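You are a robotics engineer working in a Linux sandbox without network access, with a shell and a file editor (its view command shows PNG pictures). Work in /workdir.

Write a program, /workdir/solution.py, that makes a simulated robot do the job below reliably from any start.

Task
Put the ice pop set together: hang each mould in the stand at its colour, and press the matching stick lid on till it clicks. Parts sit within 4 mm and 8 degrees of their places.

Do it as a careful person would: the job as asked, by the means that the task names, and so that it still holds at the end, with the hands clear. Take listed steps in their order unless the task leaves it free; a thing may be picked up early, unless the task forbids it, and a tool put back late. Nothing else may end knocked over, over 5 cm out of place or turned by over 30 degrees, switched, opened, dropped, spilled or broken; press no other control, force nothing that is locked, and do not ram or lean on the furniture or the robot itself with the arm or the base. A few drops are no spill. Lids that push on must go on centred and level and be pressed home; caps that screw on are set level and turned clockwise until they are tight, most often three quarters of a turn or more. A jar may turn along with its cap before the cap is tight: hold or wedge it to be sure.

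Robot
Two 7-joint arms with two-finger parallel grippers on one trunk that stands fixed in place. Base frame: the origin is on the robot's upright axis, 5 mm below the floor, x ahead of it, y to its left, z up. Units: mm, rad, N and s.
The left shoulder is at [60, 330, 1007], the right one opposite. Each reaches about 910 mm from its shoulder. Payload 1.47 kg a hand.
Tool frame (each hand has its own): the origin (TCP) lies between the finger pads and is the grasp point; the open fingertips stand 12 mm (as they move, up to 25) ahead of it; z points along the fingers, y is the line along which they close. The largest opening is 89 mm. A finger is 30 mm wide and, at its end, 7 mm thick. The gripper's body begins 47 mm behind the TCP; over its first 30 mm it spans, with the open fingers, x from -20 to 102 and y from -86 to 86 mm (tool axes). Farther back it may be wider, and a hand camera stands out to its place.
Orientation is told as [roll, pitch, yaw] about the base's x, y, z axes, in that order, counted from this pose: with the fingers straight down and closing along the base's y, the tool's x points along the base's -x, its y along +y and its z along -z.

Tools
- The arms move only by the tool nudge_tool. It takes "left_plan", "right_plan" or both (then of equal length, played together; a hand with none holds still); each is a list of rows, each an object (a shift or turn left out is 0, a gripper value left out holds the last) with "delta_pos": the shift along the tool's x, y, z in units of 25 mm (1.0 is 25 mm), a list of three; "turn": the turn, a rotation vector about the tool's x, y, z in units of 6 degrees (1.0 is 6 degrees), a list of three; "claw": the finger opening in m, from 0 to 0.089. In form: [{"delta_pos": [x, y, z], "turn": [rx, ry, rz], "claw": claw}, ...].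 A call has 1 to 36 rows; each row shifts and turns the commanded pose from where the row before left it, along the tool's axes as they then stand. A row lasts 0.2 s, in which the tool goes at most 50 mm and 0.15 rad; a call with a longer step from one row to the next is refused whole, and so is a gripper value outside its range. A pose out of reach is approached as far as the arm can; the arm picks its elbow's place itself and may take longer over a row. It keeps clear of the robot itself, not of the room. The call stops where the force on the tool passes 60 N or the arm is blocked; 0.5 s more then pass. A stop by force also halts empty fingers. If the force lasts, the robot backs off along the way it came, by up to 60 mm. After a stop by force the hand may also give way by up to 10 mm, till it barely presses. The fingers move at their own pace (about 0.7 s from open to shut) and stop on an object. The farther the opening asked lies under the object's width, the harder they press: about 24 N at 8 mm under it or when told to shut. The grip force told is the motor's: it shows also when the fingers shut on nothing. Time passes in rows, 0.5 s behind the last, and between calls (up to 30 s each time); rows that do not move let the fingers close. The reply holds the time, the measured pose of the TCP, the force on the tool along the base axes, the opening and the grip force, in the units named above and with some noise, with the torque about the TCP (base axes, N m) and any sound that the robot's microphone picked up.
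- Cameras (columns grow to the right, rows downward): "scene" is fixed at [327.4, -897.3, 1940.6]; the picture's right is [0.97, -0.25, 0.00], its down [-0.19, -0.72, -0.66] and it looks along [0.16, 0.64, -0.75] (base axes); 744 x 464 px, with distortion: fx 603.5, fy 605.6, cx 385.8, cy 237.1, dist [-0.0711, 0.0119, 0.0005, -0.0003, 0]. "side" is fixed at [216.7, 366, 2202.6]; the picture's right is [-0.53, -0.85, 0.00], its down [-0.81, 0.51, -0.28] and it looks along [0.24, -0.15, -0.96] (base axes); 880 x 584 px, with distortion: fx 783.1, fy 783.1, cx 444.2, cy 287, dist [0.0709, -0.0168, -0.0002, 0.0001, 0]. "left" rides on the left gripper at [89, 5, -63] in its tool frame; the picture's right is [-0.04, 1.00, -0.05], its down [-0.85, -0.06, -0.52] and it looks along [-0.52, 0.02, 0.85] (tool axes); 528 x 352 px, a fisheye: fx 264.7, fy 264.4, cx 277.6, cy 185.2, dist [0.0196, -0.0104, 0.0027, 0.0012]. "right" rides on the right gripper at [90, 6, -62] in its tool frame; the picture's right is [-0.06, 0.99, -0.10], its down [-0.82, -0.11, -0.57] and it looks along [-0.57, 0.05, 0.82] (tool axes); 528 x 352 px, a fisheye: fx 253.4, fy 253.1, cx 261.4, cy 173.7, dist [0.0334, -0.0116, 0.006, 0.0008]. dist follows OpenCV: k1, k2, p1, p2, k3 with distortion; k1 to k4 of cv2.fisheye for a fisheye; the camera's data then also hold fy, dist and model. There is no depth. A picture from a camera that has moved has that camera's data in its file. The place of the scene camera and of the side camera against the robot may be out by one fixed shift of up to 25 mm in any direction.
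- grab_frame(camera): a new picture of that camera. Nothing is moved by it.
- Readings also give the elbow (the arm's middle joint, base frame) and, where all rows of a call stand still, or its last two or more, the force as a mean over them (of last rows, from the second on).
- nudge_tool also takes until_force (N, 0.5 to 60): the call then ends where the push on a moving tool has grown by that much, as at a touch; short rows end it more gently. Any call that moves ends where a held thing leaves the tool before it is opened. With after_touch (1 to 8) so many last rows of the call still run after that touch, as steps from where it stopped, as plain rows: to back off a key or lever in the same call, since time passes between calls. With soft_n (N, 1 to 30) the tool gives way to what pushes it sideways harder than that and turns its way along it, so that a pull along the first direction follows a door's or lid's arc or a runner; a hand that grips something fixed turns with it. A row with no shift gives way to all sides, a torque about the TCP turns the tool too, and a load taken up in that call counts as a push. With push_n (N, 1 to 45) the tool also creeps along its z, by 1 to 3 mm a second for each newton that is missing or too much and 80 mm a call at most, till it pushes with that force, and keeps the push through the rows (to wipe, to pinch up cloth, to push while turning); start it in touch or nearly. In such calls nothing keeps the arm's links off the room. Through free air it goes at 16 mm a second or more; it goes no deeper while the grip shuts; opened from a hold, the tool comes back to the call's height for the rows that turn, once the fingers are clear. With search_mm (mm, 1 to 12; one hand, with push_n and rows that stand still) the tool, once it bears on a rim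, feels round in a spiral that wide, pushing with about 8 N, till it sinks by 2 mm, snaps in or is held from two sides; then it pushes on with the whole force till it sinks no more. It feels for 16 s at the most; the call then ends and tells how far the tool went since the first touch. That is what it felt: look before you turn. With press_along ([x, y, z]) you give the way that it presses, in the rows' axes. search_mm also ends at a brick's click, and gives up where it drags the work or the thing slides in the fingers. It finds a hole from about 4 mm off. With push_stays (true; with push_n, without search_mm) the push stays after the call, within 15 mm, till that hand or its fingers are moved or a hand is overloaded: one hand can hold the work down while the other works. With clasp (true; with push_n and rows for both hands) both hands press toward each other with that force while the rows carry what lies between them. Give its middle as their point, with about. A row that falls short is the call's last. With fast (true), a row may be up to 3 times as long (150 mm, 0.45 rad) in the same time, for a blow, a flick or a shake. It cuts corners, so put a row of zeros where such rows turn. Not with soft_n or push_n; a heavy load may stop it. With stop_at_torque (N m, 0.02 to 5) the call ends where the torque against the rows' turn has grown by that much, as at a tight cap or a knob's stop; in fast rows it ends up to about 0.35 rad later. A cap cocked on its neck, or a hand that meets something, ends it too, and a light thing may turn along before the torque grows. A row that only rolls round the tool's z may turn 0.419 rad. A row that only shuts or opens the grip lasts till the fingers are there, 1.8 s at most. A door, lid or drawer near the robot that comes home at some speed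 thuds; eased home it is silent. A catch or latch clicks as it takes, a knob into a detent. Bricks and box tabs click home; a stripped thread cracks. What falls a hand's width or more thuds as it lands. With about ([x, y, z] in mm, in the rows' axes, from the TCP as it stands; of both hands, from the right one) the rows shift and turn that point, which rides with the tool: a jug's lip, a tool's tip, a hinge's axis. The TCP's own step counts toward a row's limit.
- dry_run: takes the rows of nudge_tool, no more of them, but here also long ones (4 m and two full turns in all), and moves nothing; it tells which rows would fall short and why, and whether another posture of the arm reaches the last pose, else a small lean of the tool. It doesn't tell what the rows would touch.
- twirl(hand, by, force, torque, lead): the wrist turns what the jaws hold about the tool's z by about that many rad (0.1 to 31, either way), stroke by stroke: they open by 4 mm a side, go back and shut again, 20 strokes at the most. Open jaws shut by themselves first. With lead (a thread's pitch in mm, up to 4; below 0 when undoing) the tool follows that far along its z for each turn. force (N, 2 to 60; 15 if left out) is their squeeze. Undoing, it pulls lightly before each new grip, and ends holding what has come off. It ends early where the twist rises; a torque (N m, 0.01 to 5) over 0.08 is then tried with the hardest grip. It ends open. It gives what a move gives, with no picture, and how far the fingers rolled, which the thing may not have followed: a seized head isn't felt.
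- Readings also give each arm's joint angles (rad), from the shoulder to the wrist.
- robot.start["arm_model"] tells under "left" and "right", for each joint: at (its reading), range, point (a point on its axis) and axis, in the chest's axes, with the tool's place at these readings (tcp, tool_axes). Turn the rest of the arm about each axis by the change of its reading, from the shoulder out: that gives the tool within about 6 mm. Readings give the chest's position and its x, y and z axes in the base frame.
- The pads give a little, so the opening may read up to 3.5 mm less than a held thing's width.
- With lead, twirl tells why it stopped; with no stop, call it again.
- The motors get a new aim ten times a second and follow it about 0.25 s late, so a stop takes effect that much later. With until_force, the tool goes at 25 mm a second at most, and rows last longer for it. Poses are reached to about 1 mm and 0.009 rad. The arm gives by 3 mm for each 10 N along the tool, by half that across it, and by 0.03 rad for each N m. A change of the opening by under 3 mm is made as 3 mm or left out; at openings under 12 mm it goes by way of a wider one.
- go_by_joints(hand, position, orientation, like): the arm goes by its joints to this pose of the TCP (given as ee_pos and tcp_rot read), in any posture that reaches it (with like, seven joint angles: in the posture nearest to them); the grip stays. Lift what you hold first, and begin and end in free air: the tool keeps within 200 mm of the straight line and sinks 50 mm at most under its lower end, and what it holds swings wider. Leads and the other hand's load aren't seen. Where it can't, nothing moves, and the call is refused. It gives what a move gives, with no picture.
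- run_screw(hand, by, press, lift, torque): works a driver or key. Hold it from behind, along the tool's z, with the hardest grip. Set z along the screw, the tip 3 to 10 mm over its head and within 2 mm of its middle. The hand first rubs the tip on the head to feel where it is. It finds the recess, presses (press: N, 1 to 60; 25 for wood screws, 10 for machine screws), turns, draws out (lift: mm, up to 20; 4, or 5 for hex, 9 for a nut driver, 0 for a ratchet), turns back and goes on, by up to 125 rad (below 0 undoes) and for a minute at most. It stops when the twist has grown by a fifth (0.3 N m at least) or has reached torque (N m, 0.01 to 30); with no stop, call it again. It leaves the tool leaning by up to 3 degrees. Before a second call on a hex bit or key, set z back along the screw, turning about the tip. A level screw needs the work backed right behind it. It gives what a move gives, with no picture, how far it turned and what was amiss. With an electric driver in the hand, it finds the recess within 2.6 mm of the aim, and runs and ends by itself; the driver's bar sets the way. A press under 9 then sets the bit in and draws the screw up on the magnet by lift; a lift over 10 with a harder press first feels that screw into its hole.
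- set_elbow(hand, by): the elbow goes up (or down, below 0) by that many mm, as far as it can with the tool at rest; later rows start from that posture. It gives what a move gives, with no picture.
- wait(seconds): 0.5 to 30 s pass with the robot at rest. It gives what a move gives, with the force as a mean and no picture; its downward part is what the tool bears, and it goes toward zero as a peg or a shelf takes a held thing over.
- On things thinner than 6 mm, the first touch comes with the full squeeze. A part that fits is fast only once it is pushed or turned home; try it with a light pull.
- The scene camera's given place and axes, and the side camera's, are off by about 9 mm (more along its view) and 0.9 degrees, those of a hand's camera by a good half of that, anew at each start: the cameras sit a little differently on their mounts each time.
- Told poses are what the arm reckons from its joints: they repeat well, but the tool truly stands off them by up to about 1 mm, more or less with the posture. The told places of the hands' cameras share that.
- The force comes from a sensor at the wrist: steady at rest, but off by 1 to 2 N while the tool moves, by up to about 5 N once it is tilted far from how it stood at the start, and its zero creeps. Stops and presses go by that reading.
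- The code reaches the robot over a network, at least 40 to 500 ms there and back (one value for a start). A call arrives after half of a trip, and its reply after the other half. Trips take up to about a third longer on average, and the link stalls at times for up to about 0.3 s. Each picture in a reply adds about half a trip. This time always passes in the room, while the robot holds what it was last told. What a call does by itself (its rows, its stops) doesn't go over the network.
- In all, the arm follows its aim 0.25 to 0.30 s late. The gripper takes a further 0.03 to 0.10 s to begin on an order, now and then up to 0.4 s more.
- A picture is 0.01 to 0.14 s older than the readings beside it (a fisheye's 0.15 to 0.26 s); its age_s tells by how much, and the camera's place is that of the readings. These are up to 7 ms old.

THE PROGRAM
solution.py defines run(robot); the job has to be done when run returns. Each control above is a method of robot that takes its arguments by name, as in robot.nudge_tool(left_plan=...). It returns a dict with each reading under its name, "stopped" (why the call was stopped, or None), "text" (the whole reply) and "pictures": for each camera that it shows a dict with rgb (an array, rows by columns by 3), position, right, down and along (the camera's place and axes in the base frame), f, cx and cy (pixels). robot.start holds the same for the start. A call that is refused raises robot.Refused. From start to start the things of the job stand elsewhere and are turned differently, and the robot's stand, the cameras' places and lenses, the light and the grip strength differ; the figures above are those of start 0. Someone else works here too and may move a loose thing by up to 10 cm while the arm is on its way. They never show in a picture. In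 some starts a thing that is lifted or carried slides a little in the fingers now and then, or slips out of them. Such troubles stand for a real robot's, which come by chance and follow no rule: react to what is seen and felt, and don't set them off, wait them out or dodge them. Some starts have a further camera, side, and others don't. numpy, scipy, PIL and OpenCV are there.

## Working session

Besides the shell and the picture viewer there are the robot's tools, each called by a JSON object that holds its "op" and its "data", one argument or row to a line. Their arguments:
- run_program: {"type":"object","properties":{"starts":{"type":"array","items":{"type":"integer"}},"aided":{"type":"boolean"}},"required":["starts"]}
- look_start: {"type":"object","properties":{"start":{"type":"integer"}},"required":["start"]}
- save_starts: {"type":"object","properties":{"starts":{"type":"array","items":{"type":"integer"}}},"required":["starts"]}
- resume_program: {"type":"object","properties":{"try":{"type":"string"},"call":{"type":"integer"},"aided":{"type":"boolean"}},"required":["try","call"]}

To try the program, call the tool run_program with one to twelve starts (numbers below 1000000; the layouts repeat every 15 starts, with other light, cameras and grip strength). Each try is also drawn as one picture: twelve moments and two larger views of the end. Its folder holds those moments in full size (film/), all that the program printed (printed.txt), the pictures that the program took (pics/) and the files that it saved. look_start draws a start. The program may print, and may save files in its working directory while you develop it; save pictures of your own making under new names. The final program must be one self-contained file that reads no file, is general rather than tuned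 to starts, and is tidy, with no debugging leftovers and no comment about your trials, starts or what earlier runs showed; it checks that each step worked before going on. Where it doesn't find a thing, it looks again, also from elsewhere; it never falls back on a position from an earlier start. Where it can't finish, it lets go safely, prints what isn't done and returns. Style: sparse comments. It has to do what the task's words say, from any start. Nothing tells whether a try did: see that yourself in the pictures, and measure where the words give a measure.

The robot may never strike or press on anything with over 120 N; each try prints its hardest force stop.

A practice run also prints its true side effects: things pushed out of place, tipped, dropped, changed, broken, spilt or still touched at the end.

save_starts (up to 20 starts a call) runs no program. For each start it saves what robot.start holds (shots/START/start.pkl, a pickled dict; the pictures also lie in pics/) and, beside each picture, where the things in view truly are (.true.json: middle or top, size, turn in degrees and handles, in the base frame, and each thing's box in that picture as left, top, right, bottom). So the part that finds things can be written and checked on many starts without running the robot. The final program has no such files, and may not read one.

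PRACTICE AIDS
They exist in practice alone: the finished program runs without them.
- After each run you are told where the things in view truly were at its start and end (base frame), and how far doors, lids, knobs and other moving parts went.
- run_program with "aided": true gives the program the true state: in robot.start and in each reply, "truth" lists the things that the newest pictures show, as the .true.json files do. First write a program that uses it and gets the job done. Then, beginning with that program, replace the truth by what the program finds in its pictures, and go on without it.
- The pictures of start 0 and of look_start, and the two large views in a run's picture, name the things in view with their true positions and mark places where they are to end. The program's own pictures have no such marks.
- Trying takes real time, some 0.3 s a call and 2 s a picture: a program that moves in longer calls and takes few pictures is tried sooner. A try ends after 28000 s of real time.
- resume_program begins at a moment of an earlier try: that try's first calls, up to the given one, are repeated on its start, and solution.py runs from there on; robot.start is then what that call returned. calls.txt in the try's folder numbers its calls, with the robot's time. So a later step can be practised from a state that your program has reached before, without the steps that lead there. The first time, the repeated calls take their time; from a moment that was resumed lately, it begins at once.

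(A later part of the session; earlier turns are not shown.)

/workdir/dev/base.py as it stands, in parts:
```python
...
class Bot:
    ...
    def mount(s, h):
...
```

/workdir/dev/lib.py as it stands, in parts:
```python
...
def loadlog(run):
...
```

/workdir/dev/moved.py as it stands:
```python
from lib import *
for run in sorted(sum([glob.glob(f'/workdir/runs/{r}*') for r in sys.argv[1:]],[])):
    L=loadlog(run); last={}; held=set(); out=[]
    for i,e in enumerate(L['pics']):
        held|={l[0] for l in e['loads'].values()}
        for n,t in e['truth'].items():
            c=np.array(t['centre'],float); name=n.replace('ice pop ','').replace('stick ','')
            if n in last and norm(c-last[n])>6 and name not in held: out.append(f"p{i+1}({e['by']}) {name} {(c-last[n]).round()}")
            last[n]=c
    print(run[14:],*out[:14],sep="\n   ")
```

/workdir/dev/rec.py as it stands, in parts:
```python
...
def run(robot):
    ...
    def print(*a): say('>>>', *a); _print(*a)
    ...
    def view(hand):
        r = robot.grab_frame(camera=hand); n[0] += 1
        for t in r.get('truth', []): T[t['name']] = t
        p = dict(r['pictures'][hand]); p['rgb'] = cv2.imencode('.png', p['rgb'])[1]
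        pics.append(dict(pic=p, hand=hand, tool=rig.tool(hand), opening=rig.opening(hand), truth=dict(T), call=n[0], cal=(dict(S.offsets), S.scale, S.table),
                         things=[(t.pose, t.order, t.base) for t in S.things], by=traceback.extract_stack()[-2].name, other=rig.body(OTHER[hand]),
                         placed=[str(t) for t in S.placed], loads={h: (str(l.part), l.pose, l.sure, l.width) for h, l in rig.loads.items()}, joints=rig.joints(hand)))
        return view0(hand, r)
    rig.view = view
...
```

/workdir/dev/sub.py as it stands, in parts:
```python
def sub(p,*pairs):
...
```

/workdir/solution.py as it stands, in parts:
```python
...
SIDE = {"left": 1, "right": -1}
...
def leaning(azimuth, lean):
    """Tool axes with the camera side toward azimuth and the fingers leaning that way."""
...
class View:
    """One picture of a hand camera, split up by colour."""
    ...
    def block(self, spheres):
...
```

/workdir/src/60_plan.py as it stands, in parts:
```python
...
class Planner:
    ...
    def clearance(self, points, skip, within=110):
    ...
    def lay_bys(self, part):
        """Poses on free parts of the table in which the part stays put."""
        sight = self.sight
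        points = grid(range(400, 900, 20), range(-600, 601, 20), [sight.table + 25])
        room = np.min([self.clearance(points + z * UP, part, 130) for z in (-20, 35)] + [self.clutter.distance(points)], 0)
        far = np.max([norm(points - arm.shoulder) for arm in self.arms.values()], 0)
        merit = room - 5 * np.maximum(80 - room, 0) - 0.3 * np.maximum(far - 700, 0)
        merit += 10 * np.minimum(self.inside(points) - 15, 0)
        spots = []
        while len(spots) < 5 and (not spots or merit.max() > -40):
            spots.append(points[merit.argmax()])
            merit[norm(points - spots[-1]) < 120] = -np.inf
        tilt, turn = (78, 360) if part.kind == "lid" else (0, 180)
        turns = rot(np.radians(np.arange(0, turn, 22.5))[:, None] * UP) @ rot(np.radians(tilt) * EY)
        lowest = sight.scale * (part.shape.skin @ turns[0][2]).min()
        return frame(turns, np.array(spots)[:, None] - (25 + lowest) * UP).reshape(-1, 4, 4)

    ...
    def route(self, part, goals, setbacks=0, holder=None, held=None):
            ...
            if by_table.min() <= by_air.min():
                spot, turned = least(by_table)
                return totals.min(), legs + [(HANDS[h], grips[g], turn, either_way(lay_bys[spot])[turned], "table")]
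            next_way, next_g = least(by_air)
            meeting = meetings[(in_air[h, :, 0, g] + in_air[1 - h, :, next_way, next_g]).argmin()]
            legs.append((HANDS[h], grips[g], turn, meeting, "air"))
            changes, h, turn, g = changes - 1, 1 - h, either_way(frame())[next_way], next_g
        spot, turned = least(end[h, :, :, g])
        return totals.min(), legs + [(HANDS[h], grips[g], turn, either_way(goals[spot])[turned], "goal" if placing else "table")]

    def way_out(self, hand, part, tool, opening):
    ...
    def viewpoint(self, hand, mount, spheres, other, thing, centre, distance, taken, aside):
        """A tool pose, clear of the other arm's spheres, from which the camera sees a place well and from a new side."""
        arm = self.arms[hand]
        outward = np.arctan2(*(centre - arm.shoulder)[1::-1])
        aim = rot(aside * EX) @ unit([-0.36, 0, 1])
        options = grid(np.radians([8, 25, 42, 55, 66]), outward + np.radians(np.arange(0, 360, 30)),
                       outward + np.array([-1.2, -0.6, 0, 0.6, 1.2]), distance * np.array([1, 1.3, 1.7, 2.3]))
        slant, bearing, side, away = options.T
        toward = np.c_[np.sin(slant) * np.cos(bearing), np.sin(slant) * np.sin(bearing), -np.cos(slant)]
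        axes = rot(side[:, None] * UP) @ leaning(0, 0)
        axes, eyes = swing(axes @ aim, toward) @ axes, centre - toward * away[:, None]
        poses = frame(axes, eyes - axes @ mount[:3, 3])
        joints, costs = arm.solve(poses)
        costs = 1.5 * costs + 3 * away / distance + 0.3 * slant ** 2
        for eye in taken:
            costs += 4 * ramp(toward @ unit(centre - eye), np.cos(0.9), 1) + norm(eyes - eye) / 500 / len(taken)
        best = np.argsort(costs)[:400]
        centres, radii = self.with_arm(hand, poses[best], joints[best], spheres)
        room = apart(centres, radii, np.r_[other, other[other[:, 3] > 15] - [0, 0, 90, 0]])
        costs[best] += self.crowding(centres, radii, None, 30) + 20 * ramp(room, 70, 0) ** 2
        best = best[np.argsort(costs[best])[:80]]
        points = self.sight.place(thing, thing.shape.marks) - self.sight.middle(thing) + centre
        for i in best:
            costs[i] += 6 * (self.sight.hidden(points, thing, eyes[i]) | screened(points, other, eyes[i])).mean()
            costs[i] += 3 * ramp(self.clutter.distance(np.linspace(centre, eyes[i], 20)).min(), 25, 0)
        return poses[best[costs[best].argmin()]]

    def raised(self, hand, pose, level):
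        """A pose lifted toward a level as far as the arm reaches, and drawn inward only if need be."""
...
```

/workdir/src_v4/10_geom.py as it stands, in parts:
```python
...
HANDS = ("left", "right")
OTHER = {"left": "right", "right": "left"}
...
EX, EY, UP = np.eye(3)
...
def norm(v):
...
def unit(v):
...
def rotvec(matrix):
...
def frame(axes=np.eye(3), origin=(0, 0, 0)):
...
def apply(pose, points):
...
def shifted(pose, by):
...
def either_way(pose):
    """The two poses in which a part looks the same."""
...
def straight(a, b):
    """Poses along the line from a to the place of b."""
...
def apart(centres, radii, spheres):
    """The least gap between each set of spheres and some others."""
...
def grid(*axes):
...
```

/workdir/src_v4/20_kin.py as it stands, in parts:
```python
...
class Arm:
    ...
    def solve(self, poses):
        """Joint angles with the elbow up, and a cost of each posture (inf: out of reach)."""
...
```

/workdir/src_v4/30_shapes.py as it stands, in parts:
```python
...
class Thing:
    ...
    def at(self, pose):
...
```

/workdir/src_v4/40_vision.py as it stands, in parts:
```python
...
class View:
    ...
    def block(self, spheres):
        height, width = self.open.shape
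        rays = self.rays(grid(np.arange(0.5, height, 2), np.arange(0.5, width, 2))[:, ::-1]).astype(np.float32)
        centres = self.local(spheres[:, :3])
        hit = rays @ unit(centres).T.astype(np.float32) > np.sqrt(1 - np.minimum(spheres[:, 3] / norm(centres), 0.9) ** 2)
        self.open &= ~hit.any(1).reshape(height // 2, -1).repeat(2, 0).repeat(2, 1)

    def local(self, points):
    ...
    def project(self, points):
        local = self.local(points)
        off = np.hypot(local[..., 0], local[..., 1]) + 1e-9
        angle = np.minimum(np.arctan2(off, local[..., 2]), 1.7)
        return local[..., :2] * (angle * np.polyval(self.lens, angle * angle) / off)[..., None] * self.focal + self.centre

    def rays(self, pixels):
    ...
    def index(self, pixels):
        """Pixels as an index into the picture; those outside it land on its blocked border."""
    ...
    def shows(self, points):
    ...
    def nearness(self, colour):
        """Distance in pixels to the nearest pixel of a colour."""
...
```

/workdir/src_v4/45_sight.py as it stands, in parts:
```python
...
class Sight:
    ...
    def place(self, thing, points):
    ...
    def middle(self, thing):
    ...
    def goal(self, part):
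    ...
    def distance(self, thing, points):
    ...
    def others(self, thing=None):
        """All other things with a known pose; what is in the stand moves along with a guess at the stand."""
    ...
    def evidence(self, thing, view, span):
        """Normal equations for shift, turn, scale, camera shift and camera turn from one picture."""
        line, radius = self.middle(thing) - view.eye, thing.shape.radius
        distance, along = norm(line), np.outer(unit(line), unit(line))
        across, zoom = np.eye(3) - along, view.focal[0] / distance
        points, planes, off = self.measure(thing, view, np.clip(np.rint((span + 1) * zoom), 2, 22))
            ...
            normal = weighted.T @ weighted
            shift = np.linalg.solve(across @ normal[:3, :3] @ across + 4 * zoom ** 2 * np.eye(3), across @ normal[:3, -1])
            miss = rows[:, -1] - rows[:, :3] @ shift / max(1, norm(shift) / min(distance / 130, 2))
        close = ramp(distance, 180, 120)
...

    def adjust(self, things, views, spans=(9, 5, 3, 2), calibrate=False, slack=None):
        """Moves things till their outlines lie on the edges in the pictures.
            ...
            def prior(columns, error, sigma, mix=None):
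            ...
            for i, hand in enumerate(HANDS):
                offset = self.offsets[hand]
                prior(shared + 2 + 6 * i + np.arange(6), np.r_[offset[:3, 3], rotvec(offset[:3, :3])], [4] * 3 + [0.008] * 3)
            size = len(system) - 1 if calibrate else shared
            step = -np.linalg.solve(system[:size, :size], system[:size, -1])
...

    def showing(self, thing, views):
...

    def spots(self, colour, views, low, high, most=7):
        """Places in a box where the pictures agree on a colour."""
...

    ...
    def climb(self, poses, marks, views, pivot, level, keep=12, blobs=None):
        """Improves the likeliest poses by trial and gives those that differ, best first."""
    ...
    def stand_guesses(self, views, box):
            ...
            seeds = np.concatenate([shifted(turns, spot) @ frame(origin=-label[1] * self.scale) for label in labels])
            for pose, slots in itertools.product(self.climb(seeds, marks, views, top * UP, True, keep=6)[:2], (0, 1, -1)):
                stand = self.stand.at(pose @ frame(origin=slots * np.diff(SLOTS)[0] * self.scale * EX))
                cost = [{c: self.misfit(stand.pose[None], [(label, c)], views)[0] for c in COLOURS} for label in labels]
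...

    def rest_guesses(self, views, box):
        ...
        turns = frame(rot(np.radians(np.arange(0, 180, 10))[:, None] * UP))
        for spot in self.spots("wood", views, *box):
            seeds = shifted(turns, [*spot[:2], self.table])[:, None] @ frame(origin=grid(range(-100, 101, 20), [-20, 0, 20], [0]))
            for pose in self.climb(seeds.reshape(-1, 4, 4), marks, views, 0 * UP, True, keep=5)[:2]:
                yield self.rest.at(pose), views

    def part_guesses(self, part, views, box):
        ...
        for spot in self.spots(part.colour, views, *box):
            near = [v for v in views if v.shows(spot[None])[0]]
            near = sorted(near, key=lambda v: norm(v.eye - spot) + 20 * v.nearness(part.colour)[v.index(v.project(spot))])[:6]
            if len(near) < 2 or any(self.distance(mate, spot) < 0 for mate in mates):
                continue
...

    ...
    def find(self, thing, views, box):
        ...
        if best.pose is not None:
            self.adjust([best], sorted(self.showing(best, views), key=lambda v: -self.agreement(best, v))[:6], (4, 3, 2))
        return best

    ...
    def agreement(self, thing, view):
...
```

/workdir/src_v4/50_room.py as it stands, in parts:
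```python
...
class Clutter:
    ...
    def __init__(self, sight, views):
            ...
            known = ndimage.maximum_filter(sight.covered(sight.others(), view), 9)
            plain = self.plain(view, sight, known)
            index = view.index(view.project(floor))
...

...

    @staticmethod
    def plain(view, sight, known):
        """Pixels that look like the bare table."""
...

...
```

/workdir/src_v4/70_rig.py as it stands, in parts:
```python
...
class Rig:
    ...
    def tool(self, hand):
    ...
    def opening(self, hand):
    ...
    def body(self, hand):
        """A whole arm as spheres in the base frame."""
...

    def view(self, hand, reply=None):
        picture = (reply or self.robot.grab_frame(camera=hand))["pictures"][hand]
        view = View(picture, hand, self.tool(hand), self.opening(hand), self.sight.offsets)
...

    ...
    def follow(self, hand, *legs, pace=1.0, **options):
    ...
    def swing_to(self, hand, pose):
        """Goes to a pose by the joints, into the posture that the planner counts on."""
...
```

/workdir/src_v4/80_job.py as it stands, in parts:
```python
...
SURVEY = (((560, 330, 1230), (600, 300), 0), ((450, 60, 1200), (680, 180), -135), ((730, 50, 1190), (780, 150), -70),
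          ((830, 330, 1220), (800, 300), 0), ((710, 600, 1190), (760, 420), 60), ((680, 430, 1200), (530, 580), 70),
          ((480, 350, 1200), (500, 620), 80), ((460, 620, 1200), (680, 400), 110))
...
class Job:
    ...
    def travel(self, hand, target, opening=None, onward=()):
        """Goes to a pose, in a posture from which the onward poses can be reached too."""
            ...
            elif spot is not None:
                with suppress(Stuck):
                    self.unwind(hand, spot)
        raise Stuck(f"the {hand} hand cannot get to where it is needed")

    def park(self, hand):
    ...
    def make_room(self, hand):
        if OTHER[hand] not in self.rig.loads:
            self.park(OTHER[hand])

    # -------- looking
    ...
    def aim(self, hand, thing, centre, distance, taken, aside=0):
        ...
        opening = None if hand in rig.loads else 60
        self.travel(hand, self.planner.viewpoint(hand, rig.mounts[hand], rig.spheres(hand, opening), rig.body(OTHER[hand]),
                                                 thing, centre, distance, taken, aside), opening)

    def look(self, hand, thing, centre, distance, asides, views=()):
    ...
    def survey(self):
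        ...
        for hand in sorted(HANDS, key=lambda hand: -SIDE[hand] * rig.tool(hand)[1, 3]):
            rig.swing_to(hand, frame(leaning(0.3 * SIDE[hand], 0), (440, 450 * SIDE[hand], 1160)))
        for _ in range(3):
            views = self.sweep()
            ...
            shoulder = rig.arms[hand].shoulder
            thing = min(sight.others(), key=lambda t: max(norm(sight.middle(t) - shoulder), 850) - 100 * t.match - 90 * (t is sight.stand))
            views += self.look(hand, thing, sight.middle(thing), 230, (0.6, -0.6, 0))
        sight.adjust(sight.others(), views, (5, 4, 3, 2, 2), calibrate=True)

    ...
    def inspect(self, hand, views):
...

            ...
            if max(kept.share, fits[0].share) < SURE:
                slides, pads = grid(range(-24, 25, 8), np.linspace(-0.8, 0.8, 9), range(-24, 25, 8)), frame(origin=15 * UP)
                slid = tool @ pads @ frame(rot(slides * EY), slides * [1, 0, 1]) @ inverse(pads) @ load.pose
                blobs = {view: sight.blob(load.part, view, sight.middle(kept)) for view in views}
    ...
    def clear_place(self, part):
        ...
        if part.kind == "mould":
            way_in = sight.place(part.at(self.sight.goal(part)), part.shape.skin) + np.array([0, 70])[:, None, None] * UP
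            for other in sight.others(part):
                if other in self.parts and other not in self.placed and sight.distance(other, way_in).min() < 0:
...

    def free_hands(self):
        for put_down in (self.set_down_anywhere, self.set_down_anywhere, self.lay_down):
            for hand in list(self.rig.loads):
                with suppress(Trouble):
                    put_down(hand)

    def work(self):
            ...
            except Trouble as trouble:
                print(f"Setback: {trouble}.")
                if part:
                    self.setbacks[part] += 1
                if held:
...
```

```bash
cd /workdir/dev && export OMP_NUM_THREADS=1 && cat > x_e.py <<'E'
from sub import sub
sub('80_job.py',
('''    def free_hands(self):
        for put_down in (self.set_down_anywhere, self.set_down_anywhere, self.lay_down):
            for hand in list(self.rig.loads):
                with suppress(Trouble):
                    put_down(hand)
''','''    def back_off(self):
        """Lifts empty hands straight up, since what has slipped out of one may stand right at its fingers."""
        rig = self.rig
        for hand in HANDS:
            way = straight(rig.tool(hand), self.planner.raised(hand, rig.tool(hand), self.sight.table + 210))
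            spheres = rig.spheres(hand)
            room = apart(apply(way, spheres[:, :3]), spheres[:, 3], rig.body(OTHER[hand])).min()
            if hand not in rig.loads and len(way) > 2 and room > 5:
                with suppress(Trouble):
                    rig.follow(hand, way[-1:], pace=0.4)

    def free_hands(self):
        for put_down in (self.set_down_anywhere, self.set_down_anywhere, self.lay_down):
            for hand in HANDS:
                if hand in self.rig.loads:
                    with suppress(Trouble):
                        put_down(hand)
                    self.back_off()
'''),
('''                print(f"Setback: {trouble}.")
''','''                print(f"Setback: {trouble}.")
                self.back_off()
'''),
('''                with suppress(Stuck):
                    self.travel(hand, frame(axes, eye * mirror - axes @ mount[:3, 3]), None if hand in self.rig.loads else 89)
''','''                with suppress(Stuck):
                    self.travel(hand, frame(axes, eye * mirror - axes @ mount[:3, 3]), opening)
'''),
('''            self.park(OTHER[hand])
            for eye, aim, side in SURVEY:''','''            opening = None if hand in self.rig.loads else 89
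            self.park(OTHER[hand])
            for eye, aim, side in SURVEY:'''),
('''        self.travel(hand, self.planner.viewpoint(hand, rig.mounts[hand], rig.spheres(hand, opening), rig.body(OTHER[hand]),
                                                 thing, centre, distance, taken, aside), opening)
''','''        pose = self.planner.viewpoint(hand, rig.mounts[hand], rig.spheres(hand, opening), rig.body(OTHER[hand]),
                                      thing, centre, distance, taken, aside)
        self.travel(hand, pose, opening)
'''),
('''            thing = min(sight.others(), key=lambda t: max(norm(sight.middle(t) - shoulder), 850) - 100 * t.match - 90 * (t is sight.stand))
''','''            thing = min(sight.others(), key=lambda t: (max(norm(sight.middle(t) - shoulder), 850)
                                                       - 100 * t.match - 90 * (t is sight.stand)))
'''),
('''                slides, pads = grid(range(-24, 25, 8), np.linspace(-0.8, 0.8, 9), range(-24, 25, 8)), frame(origin=15 * UP)
''','''                slides = grid(range(-24, 25, 8), np.linspace(-0.8, 0.8, 9), range(-24, 25, 8))
                pads = frame(origin=15 * UP)
'''),
('''            way_in = sight.place(part.at(self.sight.goal(part)), part.shape.skin) + np.array([0, 70])[:, None, None] * UP
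''','''            way_in = sight.place(part.at(sight.goal(part)), np.r_[part.shape.skin, part.shape.skin + 70 * UP])
'''))
sub('40_vision.py',
('''        hit = rays @ unit(centres).T.astype(np.float32) > np.sqrt(1 - np.minimum(spheres[:, 3] / norm(centres), 0.9) ** 2)
''','''        rims = np.sqrt(1 - np.minimum(spheres[:, 3] / norm(centres), 0.9) ** 2)
        hit = rays @ unit(centres).T.astype(np.float32) > rims
'''),
('''        return local[..., :2] * (angle * np.polyval(self.lens, angle * angle) / off)[..., None] * self.focal + self.centre
''','''        bent = angle * np.polyval(self.lens, angle * angle)
        return local[..., :2] * (bent / off)[..., None] * self.focal + self.centre
'''))
sub('45_sight.py',
('''            shift = np.linalg.solve(across @ normal[:3, :3] @ across + 4 * zoom ** 2 * np.eye(3), across @ normal[:3, -1])
''','''            damped = across @ normal[:3, :3] @ across + 4 * zoom ** 2 * np.eye(3)
            shift = np.linalg.solve(damped, across @ normal[:3, -1])
'''),
('''                offset = self.offsets[hand]
                prior(shared + 2 + 6 * i + np.arange(6), np.r_[offset[:3, 3], rotvec(offset[:3, :3])], [4] * 3 + [0.008] * 3)
''','''                offset = np.r_[self.offsets[hand][:3, 3], rotvec(self.offsets[hand][:3, :3])]
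                prior(shared + 2 + 6 * i + np.arange(6), offset, [4] * 3 + [0.008] * 3)
'''),
('''            for pose, slots in itertools.product(self.climb(seeds, marks, views, top * UP, True, keep=6)[:2], (0, 1, -1)):
''','''            poses = self.climb(seeds, marks, views, top * UP, True, keep=6)[:2]
            for pose, slots in itertools.product(poses, (0, 1, -1)):
'''),
('''            seeds = shifted(turns, [*spot[:2], self.table])[:, None] @ frame(origin=grid(range(-100, 101, 20), [-20, 0, 20], [0]))
''','''            seeds = shifted(turns, [*spot[:2], self.table])[:, None] @ steps
'''),
('''        for spot in self.spots("wood", views, *box):''','''        steps = frame(origin=grid(range(-100, 101, 20), [-20, 0, 20], [0]))
        for spot in self.spots("wood", views, *box):'''),
('''            near = [v for v in views if v.shows(spot[None])[0]]
            near = sorted(near, key=lambda v: norm(v.eye - spot) + 20 * v.nearness(part.colour)[v.index(v.project(spot))])[:6]
''','''            near = sorted((v for v in views if v.shows(spot[None])[0]),
                          key=lambda v: norm(v.eye - spot) + 20 * v.nearness(part.colour)[v.index(v.project(spot))])[:6]
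'''),
('''            self.adjust([best], sorted(self.showing(best, views), key=lambda v: -self.agreement(best, v))[:6], (4, 3, 2))
''','''            clearest = sorted(self.showing(best, views), key=lambda v: -self.agreement(best, v))[:6]
            self.adjust([best], clearest, (4, 3, 2))
'''))
sub('60_plan.py',
('''        room = np.min([self.clearance(points + z * UP, part, 130) for z in (-20, 35)] + [self.clutter.distance(points)], 0)
''','''        room = np.min([self.clearance(points + z * UP, part, 130) for z in (-20, 35)], 0)
        room = np.minimum(room, self.clutter.distance(points))
'''),
('''        return totals.min(), legs + [(HANDS[h], grips[g], turn, either_way(goals[spot])[turned], "goal" if placing else "table")]
''','''        legs.append((HANDS[h], grips[g], turn, either_way(goals[spot])[turned], "goal" if placing else "table"))
        return totals.min(), legs
'''),
('''"""A tool pose, clear of the other arm's spheres, from which the camera sees a place well and from a new side."""''','''"""A tool pose, clear of the other arm, from which the camera sees a place well and from a new side."""'''))
E
python3 x_e.py; cd ..; for f in src/*.py; do python3 - $f <<'E'
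import sys
f=sys.argv[1]; s=open(f).read().strip('\n'); open(f,'w').write(s+('\n' if '80_' in f else '\n\n\n'))
E
done; awk 'length>120 {print FILENAME": "FNR": "length}' src/*.py; sh dev/build.sh dev; grep -h '>>> Setback\|ROUTE.*\(air\|table\)' runs/023_start40[56]/log.txt | cut -c1-160; grep -c 'press False' runs/023*/log.txt
```

```text
2097 solution.py
[165 p46 t340] >>> Setback: the green mould slipped out of the left hand.
[315 p81 t629] ROUTE green lid 6.7 [('right', 'T-70', 'air'), ('left', 'F-40', 'goal')]
[154 p42 t290] >>> Setback: the purple mould slipped out of the left hand.
[221 p61 t406] ROUTE pink lid 8.7 [('left', 'E40', 'table')]
[284 p74 t516] ROUTE green lid 7.0 [('right', 'E-80', 'table')]
[346 p87 t629] ROUTE purple lid 9.4 [('left', 'R90', 'table')]
runs/023_start400/log.txt:0
runs/023_start401/log.txt:0
runs/023_start402/log.txt:0
runs/023_start403/log.txt:0
runs/023_start404/log.txt:0
runs/023_start405/log.txt:0
runs/023_start406/log.txt:0
runs/023_start407/log.txt:0
```

{"op": "run_program", "data": {
  "starts": [408,409,410,411,412,413,414,415],
  "aided": true
}}

```text
start 408: the program ran to its end; ended at 800 s after 444 calls; force stops 0; side effects: none; picture: runs/024_start408/film.png
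truly, at the start (base frame, mm): mould stand middle [663.0, 276.0, 782.0], turned -166.0 degrees; orange ice pop mould middle [485.0, 292.0, 787.0], turned 35.0 degrees; purple ice pop mould middle [666.0, 405.0, 787.0], turned -137.0 degrees; green ice pop mould middle [532.0, 533.0, 787.0], turned -5.0 degrees; pink ice pop mould middle [482.0, 449.0, 787.0], turned -98.0 degrees; orange stick lid middle [714.0, -143.0, 760.0], turned -70.0 degrees; purple stick lid middle [677.0, 77.0, 760.0], turned 24.0 degrees; green stick lid middle [761.0, -190.0, 767.0], turned -153.0 degrees; pink stick lid middle [654.0, -55.0, 760.0], turned -116.0 degrees; wooden lid rest middle [799.0, -35.0, 777.0], turned -62.0 degrees
truly, at the end (base frame, mm): mould stand middle [675.0, 282.0, 782.0], turned -166.0 degrees; orange ice pop mould middle [751.0, 301.0, 795.0], turned -168.0 degrees; purple ice pop mould middle [700.0, 289.0, 795.0], turned -168.0 degrees; green ice pop mould middle [649.0, 275.0, 795.0], turned -166.0 degrees; pink ice pop mould middle [598.0, 263.0, 795.0], turned -166.0 degrees; orange stick lid middle [751.0, 301.0, 829.0], turned -167.0 degrees; purple stick lid middle [700.0, 289.0, 829.0], turned -169.0 degrees; green stick lid middle [649.0, 275.0, 829.0], turned -165.0 degrees; pink stick lid middle [598.0, 263.0, 829.0], turned -166.0 degrees
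Setback: the orange mould slipped out of the left hand.
All moulds hang in the stand with their lids on.

start 409: the program ran to its end; ended at 736 s after 389 calls; force stops 0; side effects: none; picture: runs/024_start409/film.png
truly, at the start (base frame, mm): mould stand middle [701.0, 184.0, 779.0], turned -10.0 degrees; orange ice pop mould middle [847.0, 350.0, 784.0], turned -147.0 degrees; purple ice pop mould middle [603.0, 449.0, 784.0], turned -23.0 degrees; green ice pop mould middle [760.0, 351.0, 784.0], turned 48.0 degrees; pink ice pop mould middle [563.0, 309.0, 784.0], turned 138.0 degrees; orange stick lid middle [616.0, -49.0, 757.0], turned 170.0 degrees; purple stick lid middle [694.0, 117.0, 757.0], turned -3.0 degrees; green stick lid middle [791.0, -115.0, 763.0], turned -12.0 degrees; pink stick lid middle [683.0, -36.0, 807.0], turned 76.0 degrees
truly, at the end (base frame, mm): mould stand middle [703.0, 183.0, 779.0], turned -10.0 degrees; orange ice pop mould middle [622.0, 196.0, 792.0], turned 170.0 degrees; purple ice pop mould middle [677.0, 187.0, 792.0], turned 170.0 degrees; green ice pop mould middle [731.0, 178.0, 792.0], turned -10.0 degrees; pink ice pop mould middle [784.0, 169.0, 792.0], turned 171.0 degrees; orange stick lid middle [622.0, 196.0, 828.0], turned 170.0 degrees; purple stick lid middle [677.0, 187.0, 828.0], turned 172.0 degrees; green stick lid middle [731.0, 178.0, 828.0], turned 170.0 degrees; pink stick lid middle [784.0, 169.0, 828.0], turned 170.0 degrees
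All moulds hang in the stand with their lids on.

start 410: the program ran to its end; ended at 639 s after 376 calls; force stops 0; side effects: none; picture: runs/024_start410/film.png
truly, at the start (base frame, mm): mould stand middle [737.0, -193.0, 787.0], turned 130.0 degrees; orange ice pop mould middle [732.0, 117.0, 793.0], turned -100.0 degrees; purple ice pop mould middle [803.0, 313.0, 793.0], turned 22.0 degrees; green ice pop mould middle [590.0, 95.0, 793.0], turned -39.0 degrees; pink ice pop mould middle [674.0, 260.0, 793.0], turned -64.0 degrees; orange stick lid middle [519.0, -308.0, 816.0], turned -103.0 degrees; purple stick lid middle [545.0, -132.0, 764.0], turned -39.0 degrees; green stick lid middle [501.0, -360.0, 816.0], turned -107.0 degrees; pink stick lid middle [538.0, -255.0, 816.0], turned -115.0 degrees; wooden lid rest middle [528.0, -281.0, 782.0], turned -109.0 degrees
truly, at the end (base frame, mm): mould stand middle [740.0, -194.0, 787.0], turned 130.0 degrees; orange ice pop mould middle [794.0, -258.0, 801.0], turned 131.0 degrees; purple ice pop mould middle [758.0, -216.0, 801.0], turned -50.0 degrees; green ice pop mould middle [722.0, -172.0, 801.0], turned -50.0 degrees; pink ice pop mould middle [686.0, -130.0, 801.0], turned -48.0 degrees; orange stick lid middle [794.0, -258.0, 837.0], turned -49.0 degrees; purple stick lid middle [758.0, -216.0, 837.0], turned 130.0 degrees; green stick lid middle [722.0, -172.0, 837.0], turned -49.0 degrees; pink stick lid middle [686.0, -130.0, 837.0], turned -49.0 degrees
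All moulds hang in the stand with their lids on.

start 411: the program ran to its end; ended at 577 s after 353 calls; force stops 0; side effects: none; picture: runs/024_start411/film.png
truly, at the start (base frame, mm): mould stand middle [623.0, 19.0, 766.0], turned 90.0 degrees; orange ice pop mould middle [721.0, 176.0, 771.0], turned 95.0 degrees; purple ice pop mould middle [702.0, 288.0, 771.0], turned 12.0 degrees; green ice pop mould middle [836.0, 254.0, 771.0], turned 132.0 degrees; pink ice pop mould middle [553.0, 197.0, 771.0], turned -92.0 degrees; orange stick lid middle [628.0, -269.0, 793.0], turned 93.0 degrees; purple stick lid middle [624.0, -322.0, 793.0], turned -102.0 degrees; green stick lid middle [587.0, -461.0, 744.0], turned -53.0 degrees; pink stick lid middle [631.0, -215.0, 793.0], turned -93.0 degrees; plastic beaker middle [542.0, 410.0, 783.0], turned 25.0 degrees
truly, at the end (base frame, mm): mould stand middle [625.0, 18.0, 766.0], turned 90.0 degrees; orange ice pop mould middle [626.0, -61.0, 779.0], turned 91.0 degrees; purple ice pop mould middle [625.0, -8.0, 779.0], turned 90.0 degrees; green ice pop mould middle [625.0, 45.0, 779.0], turned 90.0 degrees; pink ice pop mould middle [624.0, 99.0, 779.0], turned -90.0 degrees; orange stick lid middle [626.0, -61.0, 814.0], turned 91.0 degrees; purple stick lid middle [625.0, -8.0, 814.0], turned -89.0 degrees; green stick lid middle [625.0, 45.0, 814.0], turned -89.0 degrees; pink stick lid middle [624.0, 99.0, 814.0], turned -89.0 degrees; plastic beaker middle [542.0, 410.0, 783.0], turned 25.0 degrees
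All moulds hang in the stand with their lids on.

start 412: the program ran to its end; ended at 668 s after 389 calls; force stops 0; side effects: none; picture: runs/024_start412/film.png
truly, at the start (base frame, mm): mould stand middle [725.0, 39.0, 786.0], turned 160.0 degrees; orange ice pop mould middle [616.0, 317.0, 791.0], turned -92.0 degrees; purple ice pop mould middle [531.0, 322.0, 791.0], turned 171.0 degrees; green ice pop mould middle [762.0, 261.0, 791.0], turned -110.0 degrees; pink ice pop mould middle [645.0, 415.0, 791.0], turned -161.0 degrees; orange stick lid middle [711.0, -238.0, 770.0], turned 98.0 degrees; purple stick lid middle [648.0, -142.0, 815.0], turned 84.0 degrees; green stick lid middle [679.0, -349.0, 761.0], turned 51.0 degrees; pink stick lid middle [638.0, -84.0, 815.0], turned 84.0 degrees; dish soap bottle middle [784.0, 381.0, 842.0], turned 158.0 degrees
truly, at the end (base frame, mm): mould stand middle [728.0, 39.0, 786.0], turned 160.0 degrees; orange ice pop mould middle [810.0, 9.0, 799.0], turned -20.0 degrees; purple ice pop mould middle [756.0, 29.0, 799.0], turned 161.0 degrees; green ice pop mould middle [701.0, 49.0, 799.0], turned 160.0 degrees; pink ice pop mould middle [645.0, 68.0, 799.0], turned 161.0 degrees; orange stick lid middle [810.0, 9.0, 838.0], turned 160.0 degrees; purple stick lid middle [756.0, 29.0, 838.0], turned 160.0 degrees; green stick lid middle [701.0, 49.0, 838.0], turned 162.0 degrees; pink stick lid middle [645.0, 68.0, 838.0], turned 160.0 degrees
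All moulds hang in the stand with their lids on.

start 413: the program ran to its end; ended at 669 s after 417 calls; force stops 0; side effects: none; picture: runs/024_start413/film.png
truly, at the start (base frame, mm): mould stand middle [816.0, 187.0, 768.0], turned -79.0 degrees; orange ice pop mould middle [556.0, 591.0, 773.0], turned -28.0 degrees; purple ice pop mould middle [607.0, 393.0, 773.0], turned -98.0 degrees; green ice pop mould middle [661.0, 281.0, 773.0], turned 32.0 degrees; pink ice pop mould middle [701.0, 195.0, 773.0], turned 110.0 degrees; orange stick lid middle [698.0, -43.0, 797.0], turned 119.0 degrees; purple stick lid middle [597.0, 48.0, 753.0], turned 126.0 degrees; green stick lid middle [715.0, -213.0, 745.0], turned -126.0 degrees; pink stick lid middle [671.0, 6.0, 797.0], turned 125.0 degrees; returnable bottle middle [707.0, 538.0, 869.0], turned 161.0 degrees; wooden lid rest middle [684.0, -19.0, 763.0], turned -61.0 degrees
truly, at the end (base frame, mm): mould stand middle [821.0, 185.0, 768.0], turned -79.0 degrees; orange ice pop mould middle [804.0, 269.0, 782.0], turned -79.0 degrees; purple ice pop mould middle [816.0, 213.0, 782.0], turned -79.0 degrees; green ice pop mould middle [827.0, 158.0, 782.0], turned 101.0 degrees; pink ice pop mould middle [837.0, 102.0, 782.0], turned 100.0 degrees; orange stick lid middle [804.0, 269.0, 819.0], turned 101.0 degrees; purple stick lid middle [816.0, 213.0, 819.0], turned -79.0 degrees; green stick lid middle [827.0, 158.0, 819.0], turned -78.0 degrees; pink stick lid middle [837.0, 102.0, 819.0], turned 101.0 degrees; returnable bottle middle [707.0, 538.0, 869.0], turned 161.0 degrees
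All moulds hang in the stand with their lids on.

start 414: the program ran to its end; ended at 636 s after 358 calls; force stops 0; side effects: none; picture: runs/024_start414/film.png
truly, at the start (base frame, mm): mould stand middle [698.0, -13.0, 775.0], turned 33.0 degrees; orange ice pop mould middle [765.0, 333.0, 780.0], turned 171.0 degrees; purple ice pop mould middle [647.0, 322.0, 780.0], turned -46.0 degrees; green ice pop mould middle [714.0, 171.0, 780.0], turned -20.0 degrees; pink ice pop mould middle [736.0, 271.0, 780.0], turned -84.0 degrees; orange stick lid middle [633.0, -330.0, 802.0], turned 109.0 degrees; purple stick lid middle [633.0, -225.0, 802.0], turned 90.0 degrees; green stick lid middle [619.0, -457.0, 754.0], turned 31.0 degrees; pink stick lid middle [633.0, -278.0, 802.0], turned 87.0 degrees; milk caramel jar middle [508.0, -346.0, 800.0], turned -108.0 degrees
truly, at the end (base frame, mm): mould stand middle [702.0, -12.0, 775.0], turned 34.0 degrees; orange ice pop mould middle [637.0, -56.0, 788.0], turned -146.0 degrees; purple ice pop mould middle [680.0, -27.0, 788.0], turned -146.0 degrees; green ice pop mould middle [724.0, 2.0, 788.0], turned -146.0 degrees; pink ice pop mould middle [767.0, 32.0, 788.0], turned -146.0 degrees; orange stick lid middle [637.0, -56.0, 822.0], turned 34.0 degrees; purple stick lid middle [680.0, -27.0, 822.0], turned 34.0 degrees; green stick lid middle [724.0, 2.0, 822.0], turned -147.0 degrees; pink stick lid middle [767.0, 32.0, 822.0], turned 34.0 degrees; milk caramel jar middle [508.0, -346.0, 800.0], turned -108.0 degrees
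All moulds hang in the stand with their lids on.

start 415: the program ran to its end; ended at 598 s after 354 calls; force stops 0; side effects: none; picture: runs/024_start415/film.png
truly, at the start (base frame, mm): mould stand middle [751.0, -187.0, 769.0], turned 71.0 degrees; orange ice pop mould middle [609.0, 154.0, 774.0], turned -112.0 degrees; purple ice pop mould middle [659.0, 67.0, 774.0], turned 172.0 degrees; green ice pop mould middle [788.0, 67.0, 774.0], turned -178.0 degrees; pink ice pop mould middle [723.0, 229.0, 774.0], turned 43.0 degrees; orange stick lid middle [581.0, -142.0, 796.0], turned -68.0 degrees; purple stick lid middle [584.0, -196.0, 796.0], turned 92.0 degrees; green stick lid middle [588.0, -390.0, 746.0], turned 111.0 degrees; pink stick lid middle [587.0, -250.0, 796.0], turned 101.0 degrees; wooden lid rest middle [585.0, -223.0, 764.0], turned -87.0 degrees
truly, at the end (base frame, mm): mould stand middle [753.0, -188.0, 769.0], turned 71.0 degrees; orange ice pop mould middle [726.0, -264.0, 782.0], turned -109.0 degrees; purple ice pop mould middle [744.0, -213.0, 782.0], turned 70.0 degrees; green ice pop mould middle [762.0, -162.0, 782.0], turned -110.0 degrees; pink ice pop mould middle [780.0, -111.0, 782.0], turned 71.0 degrees; orange stick lid middle [726.0, -264.0, 817.0], turned -109.0 degrees; purple stick lid middle [744.0, -213.0, 817.0], turned 70.0 degrees; green stick lid middle [762.0, -162.0, 817.0], turned -109.0 degrees; pink stick lid middle [780.0, -111.0, 817.0], turned 71.0 degrees; milk caramel jar middle [515.0, -569.0, 792.0], turned 158.0 degrees
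All moulds hang in the stand with their lids on.
```

```bash
cd /workdir/dev && export OMP_NUM_THREADS=1 && python3 moved.py 024_start408; grep -n '>>>\|ROUTE\|press\|hang' ../runs/024_start408/log.txt | cut -c1-200; ls ../runs/023_start402/film; python3 -c "
from PIL import Image
im=Image.open('/workdir/runs/023_start402/film.png'); print(im.size)"
```

```text
024_start408
18:[87 p24 t172] ROUTE orange mould 0.7 [('left', 'F-20', 'goal')]
22:[97 p26 t188] >>> Setback: the orange mould slipped out of the left hand.
26:[103 p28 t197] ROUTE purple mould 0.6 [('left', 'F-10', 'goal')]
32:[120 p32 t230] hang True [ 0.5  0.4  0.5 -0.  -0.4 -0. ] [-0.1  0.3  0.2]
36:[132 p36 t249] ROUTE green mould 0.6 [('left', 'F-20', 'goal')]
42:[149 p40 t283] hang True [-0.7 -0.1  0.3 -0.   0.  -0.3] [0.3 0.7 0.3]
45:[161 p44 t302] ROUTE orange mould 8.3 [('left', 'E60', 'table')]
51:[182 p49 t341] ROUTE orange mould 1.0 [('left', 'F40', 'goal')]
57:[199 p53 t373] hang True [-0.7 -0.4 -0.2 -0.1  0.4  0. ] [0.5 0.8 0.3]
63:[216 p57 t403] ROUTE pink mould 0.6 [('left', 'F-20', 'goal')]
71:[236 p63 t438] hang True [-0.3  0.7  1.4  0.   0.2 -0.3] [0.  0.7 0.4]
74:[248 p67 t456] ROUTE orange lid 1.9 [('left', 'E-30', 'goal')]
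83:[280 p73 t513] press True 3.1:1/1 2.7:7/1 2.5:13/3 2.3:18/3 1.7:23/3 -1.6:3/1*
86:[290 p75 t533] ROUTE purple lid 1.9 [('left', 'E-30', 'goal')]
97:[323 p83 t589] press True 3.0:0/1 2.8:8/2 2.4:14/2 2.1:19/3 0.2:23/3 -1.2:3/1*
99:[333 p85 t606] ROUTE green lid 6.3 [('right', 'S-80', 'air'), ('left', 'F0', 'goal')]
113:[380 p96 t685] press True 2.1:0/1 2.1:8/2 1.9:16/3 1.7:24/4 -2.7:24/1 -5.6:4/1*
115:[390 p98 t702] ROUTE pink lid 4.1 [('left', 'E-50', 'goal')]
124:[421 p104 t758] press True 2.5:0/1 2.1:11/2 1.8:20/4 -1.2:24/2 -3.7:30/3
131:[442 p109 t800] >>> All moulds hang in the stand with their lids on.
00_0s.png
01_29s.png
02_55s.png
03_106s.png
04_140s.png
05_180s.png
06_241s.png
07_303s.png
08_380s.png
09_472s.png
10_585s.png
11_690s.png
(1280, 1000)
```

View /workdir/runs/023_start402/film.png

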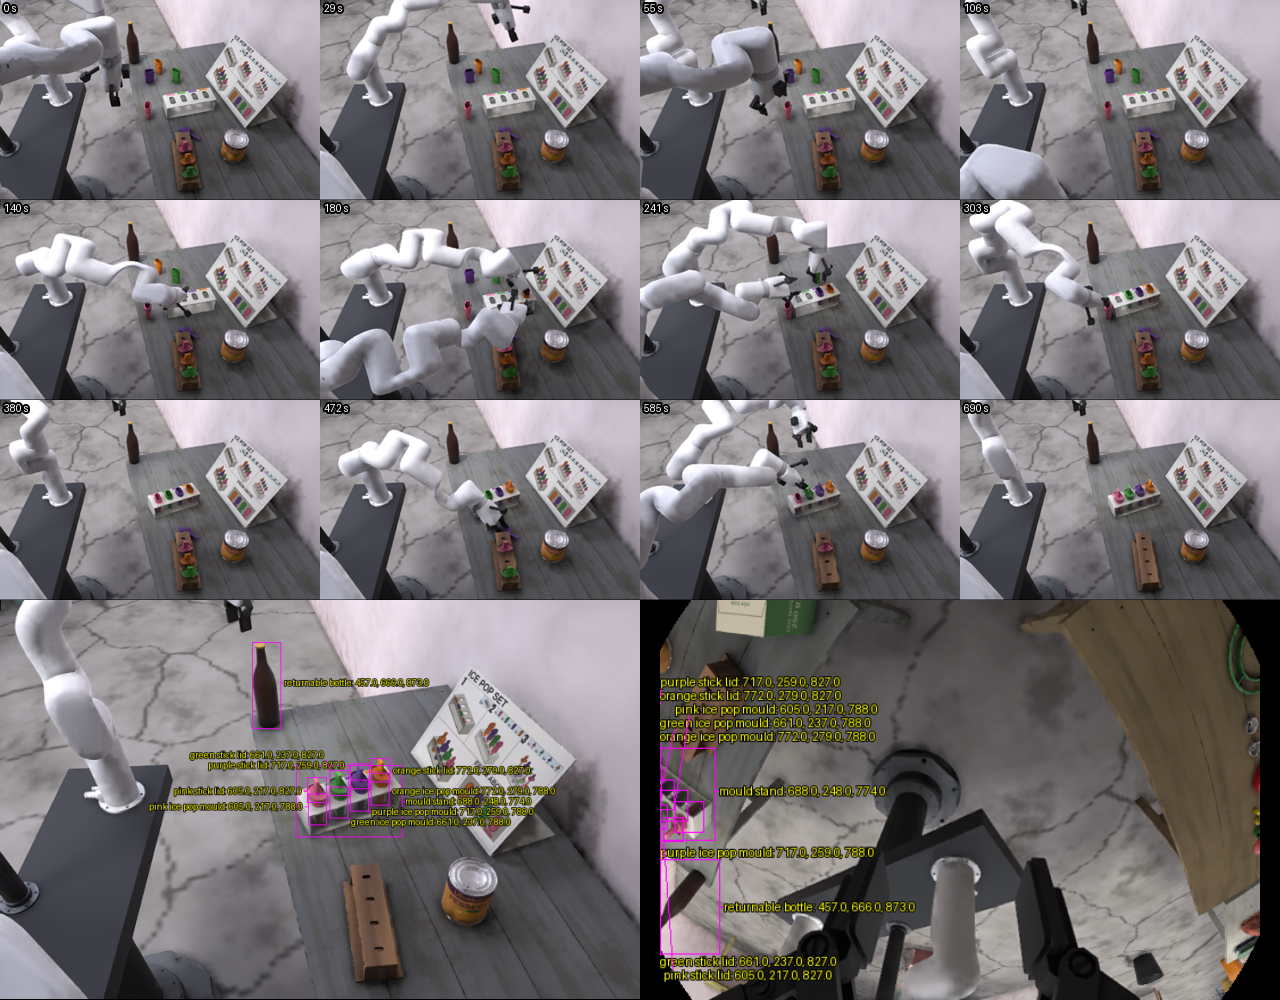

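```bash
cd /workdir/dev && export OMP_NUM_THREADS=1 && cat > drift.py <<'E'
from lib import *
for run in sorted(sum([glob.glob(f'/workdir/runs/{r}*') for r in sys.argv[1:]],[])):
    L=loadlog(run); last=None; out=[]
    for i,e in enumerate(L['pics']):
        if 'mould stand' not in e['truth']: continue
        c=np.array(e['truth']['mould stand']['centre'])
        if last is not None and norm(c-last)>1.5: out.append(f"p{i+1}{(c-last)[:2].astype(int)}")
        last=c
    print(run[14:],*out)
E
python3 drift.py 024 023; cat > x_a.py <<'E'
from lib import *
L=loadlog('024_start408')
for n,m in L['moves']:
    if 410<n<428 or 270<n<286: t,q,f,o=m['left']; print(n,t[:3,3],t[:3,2],f,o)
E
python3 x_a.py
```

```text
023_start400 p29[ 0 -2]
023_start401 p63[2 0] p76[2 1]
023_start402 p29[-75  25]
023_start403
023_start404
023_start405 p80[2 0]
023_start406
023_start407
024_start408 p74[4 3] p84[3 0] p97[3 0] p105[0 3]
024_start409
024_start410
024_start411
024_start412
024_start413
024_start414
024_start415
271 [727.2 290.6 875.4] [ 0.49  0.13 -0.87] [-0.3  0.9  3.7] 21.1
272 [727.4 290.5 875.3] [ 0.49  0.12 -0.86] [-0.7  0.5  6.7] 21.1
273 [727.7 290.6 875.2] [ 0.49  0.13 -0.86] [-2.1  0.6  9.9] 21.1
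274 [727.8 290.4 875.1] [ 0.5   0.13 -0.86] [-2.3  1.  13.1] 21.1
275 [728.3 290.4 875. ] [ 0.5   0.13 -0.86] [-2.2  0.9 15.7] 21.1
276 [728.5 290.4 874.9] [ 0.5   0.13 -0.85] [-3.1  1.2 17.9] 21.1
277 [728.5 290.4 874.7] [ 0.51  0.13 -0.85] [-2.2  1.2 20.4] 21.1
278 [728.7 290.5 874.3] [ 0.52  0.13 -0.85] [-2.1  1.9 23.1] 21.1
279 [729.  290.2 872. ] [ 0.52  0.13 -0.85] [-1.9  1.2 24.2] 21.1
280 [729.8 291.  871. ] [ 0.53  0.13 -0.84] [-0.6  0.7  3.1] 21.1
281 [730.1 290.5 870.6] [ 0.53  0.13 -0.84] [0.7 0.2 2.2] 35.3
282 [702.8 284.1 925.1] [ 0.53  0.13 -0.84] [ 0.2  0.7 -0.1] 35.3
284 [702.9 283.9 924.9] [ 0.53  0.13 -0.84] [ 0.4  0.7 -0.3] 35.3
411 [586.3 253.8 892.8] [ 0.71  0.2  -0.67] [ 0.   0.8 -0.1] 21.1
412 [586.  254.3 876.7] [ 0.71  0.2  -0.67] [-0.1  1.2  0.2] 21.1
413 [585.8 253.9 876.5] [ 0.72  0.2  -0.67] [-0.1  1.3  5.2] 21.1
414 [586.1 253.9 876.3] [ 0.72  0.2  -0.67] [-1.2  1.2 10.8] 21.1
415 [586.8 254.  876.2] [ 0.72  0.2  -0.66] [-3.5  1.7 16.9] 21.1
416 [586.9 254.  876. ] [ 0.72  0.2  -0.66] [-3.2  1.5 19.7] 21.1
417 [587.1 254.1 875. ] [ 0.73  0.2  -0.65] [-2.9  2.1 23.4] 21.1
418 [587. 254. 873.] [ 0.73  0.2  -0.65] [-1.5  1.2 23.9] 21.1
419 [587.5 253.9 870.6] [ 0.73  0.2  -0.65] [-0.8  1.5 23.9] 21.1
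420 [587.5 254.  870.5] [ 0.73  0.2  -0.65] [-3.1  1.  30.4] 21.1
421 [588.1 253.7 869.5] [ 0.74  0.2  -0.64] [-0.4  1.   3. ] 21.1
422 [587.8 254.2 869.2] [ 0.74  0.2  -0.64] [0.4 0.1 2.2] 34.7
423 [549.5 244.2 913.3] [ 0.74  0.2  -0.64] [ 0.2  0.8 -0.4] 35.3
425 [549.4 244.4 913.2] [ 0.74  0.2  -0.64] [ 0.3  1.1 -0.3] 35.3
427 [635.4 298.6 957.6] [ 0.21 -0.08 -0.97] [0.2 0.9 0. ] 60.1
```

```bash
cd /workdir/dev && export OMP_NUM_THREADS=1 && cat > x_e.py <<'E'
from sub import sub
sub('70_rig.py',('''    def view(self, hand, reply=None):
        picture = (reply or self.robot.grab_frame(camera=hand))["pictures"][hand]''','''    def view(self, hand):
        picture = self.robot.grab_frame(camera=hand)["pictures"][hand]'''))
sub('80_job.py',('''            rig.swing_to(hand, frame(leaning(0.3 * SIDE[hand], 0), (440, 450 * SIDE[hand], 1160)))
''','''            with suppress(Stuck):
                rig.swing_to(hand, frame(leaning(0.3 * SIDE[hand], 0), (440, 450 * SIDE[hand], 1160)))
'''))
E
python3 x_e.py; python3 - <<'E'
s=open('rec.py').read()
s=s.replace("        return view0(hand, r)","        v = View(r['pictures'][hand], hand, rig.tool(hand), rig.opening(hand), S.offsets); v.block(rig.body(OTHER[hand])); return v")
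open('rec.py','w').write(s)
E
cd ..; sh dev/build.sh; python3 - <<'E'
import ast,re,collections
src=open('solution.py').read(); tree=ast.parse(src)
words=collections.Counter(re.findall(r'\w+',src))
for n in ast.walk(tree):
    if isinstance(n,(ast.FunctionDef,ast.ClassDef)) and words[n.name]<2: print('unused def',n.name)
    if isinstance(n,ast.alias) and words[n.asname or n.name]<2: print('unused import',n.name)
    if isinstance(n,ast.FunctionDef):
        st={x.id for x in ast.walk(n) if isinstance(x,ast.Name) and isinstance(x.ctx,ast.Store)}|{a.arg for a in n.args.args}
        ld={x.id for x in ast.walk(n) if isinstance(x,ast.Name) and isinstance(x.ctx,ast.Load)}
        if st-ld-{'_'}: print(n.name,st-ld-{'_'})
loads={x.attr for x in ast.walk(tree) if isinstance(x,ast.Attribute) and isinstance(x.ctx,ast.Load)}|{x.id for x in ast.walk(tree) if isinstance(x,ast.Name) and isinstance(x.ctx,ast.Load)}
print({x.attr for x in ast.walk(tree) if isinstance(x,ast.Attribute) and isinstance(x.ctx,ast.Store)}-loads)
print({x.id for n in tree.body if isinstance(n,ast.Assign) for x in ast.walk(n) if isinstance(x,ast.Name)}-loads)
print([n.name for n in ast.walk(tree) if isinstance(n,ast.FunctionDef) and n.name not in loads])
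E
grep -n '#' solution.py; grep -n 'truth\|pickle\|open(' solution.py
```

```text
1998 solution.py
unused def run
unused def __str__
spots {'self'}
plain {'sight'}
set()
set()
['run', '__init__', '__init__', '__init__', '__init__', '__str__', '__init__', '__init__', '__init__', '__init__', '__init__', '__init__', '__init__', '__init__']
34:# ---------------------------------------------------------------- geometry
142:# ---------------------------------------------------------------- kinematics
217:# ---------------------------------------------------------------- shapes
218:# Sizes are nominal; the size of the set at hand is measured as one common factor.
356:# ---------------------------------------------------------------- pictures
358:# hue from, hue to (degrees), least saturation
386:        # pale orange looks like wood, but only fringes an orange part
504:# ---------------------------------------------------------------- finding things
635:        # one picture tells only so much, least of all about distance and about tilt toward the camera
896:# ---------------------------------------------------------------- what else stands on the table
920:        # a thing whose top looks like the table still hides the patch that it stands on
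969:# ---------------------------------------------------------------- planning
1322:# ---------------------------------------------------------------- the robot
1457:# ---------------------------------------------------------------- the job
1460:# for the left hand, mirrored for the right: camera place, point looked at, bearing of the camera side
1475:    # -------- moving through free air
1522:    # -------- looking
1665:    # -------- handling parts
1835:        # without a click, the lid is on only if it lifts its mould
1895:    # -------- the order of work
```

```bash
cd /workdir/dev && cat > x_e.py <<'E'
from sub import sub
sub('50_room.py',('self.plain(view, sight, known)','self.plain(view, known)'),('def plain(view, sight, known)','def plain(view, known)'))
sub('45_sight.py',('''    def spots(self, colour,''','''    @staticmethod
    def spots(colour,'''))
E
python3 x_e.py; cd ..; sh dev/build.sh; rm -rf src_v4; cp -r src src_v4; md5sum solution.py
```

```text
1999 solution.py
1d751d86cdb95784d0e2cc7138c2fa54  solution.py
```

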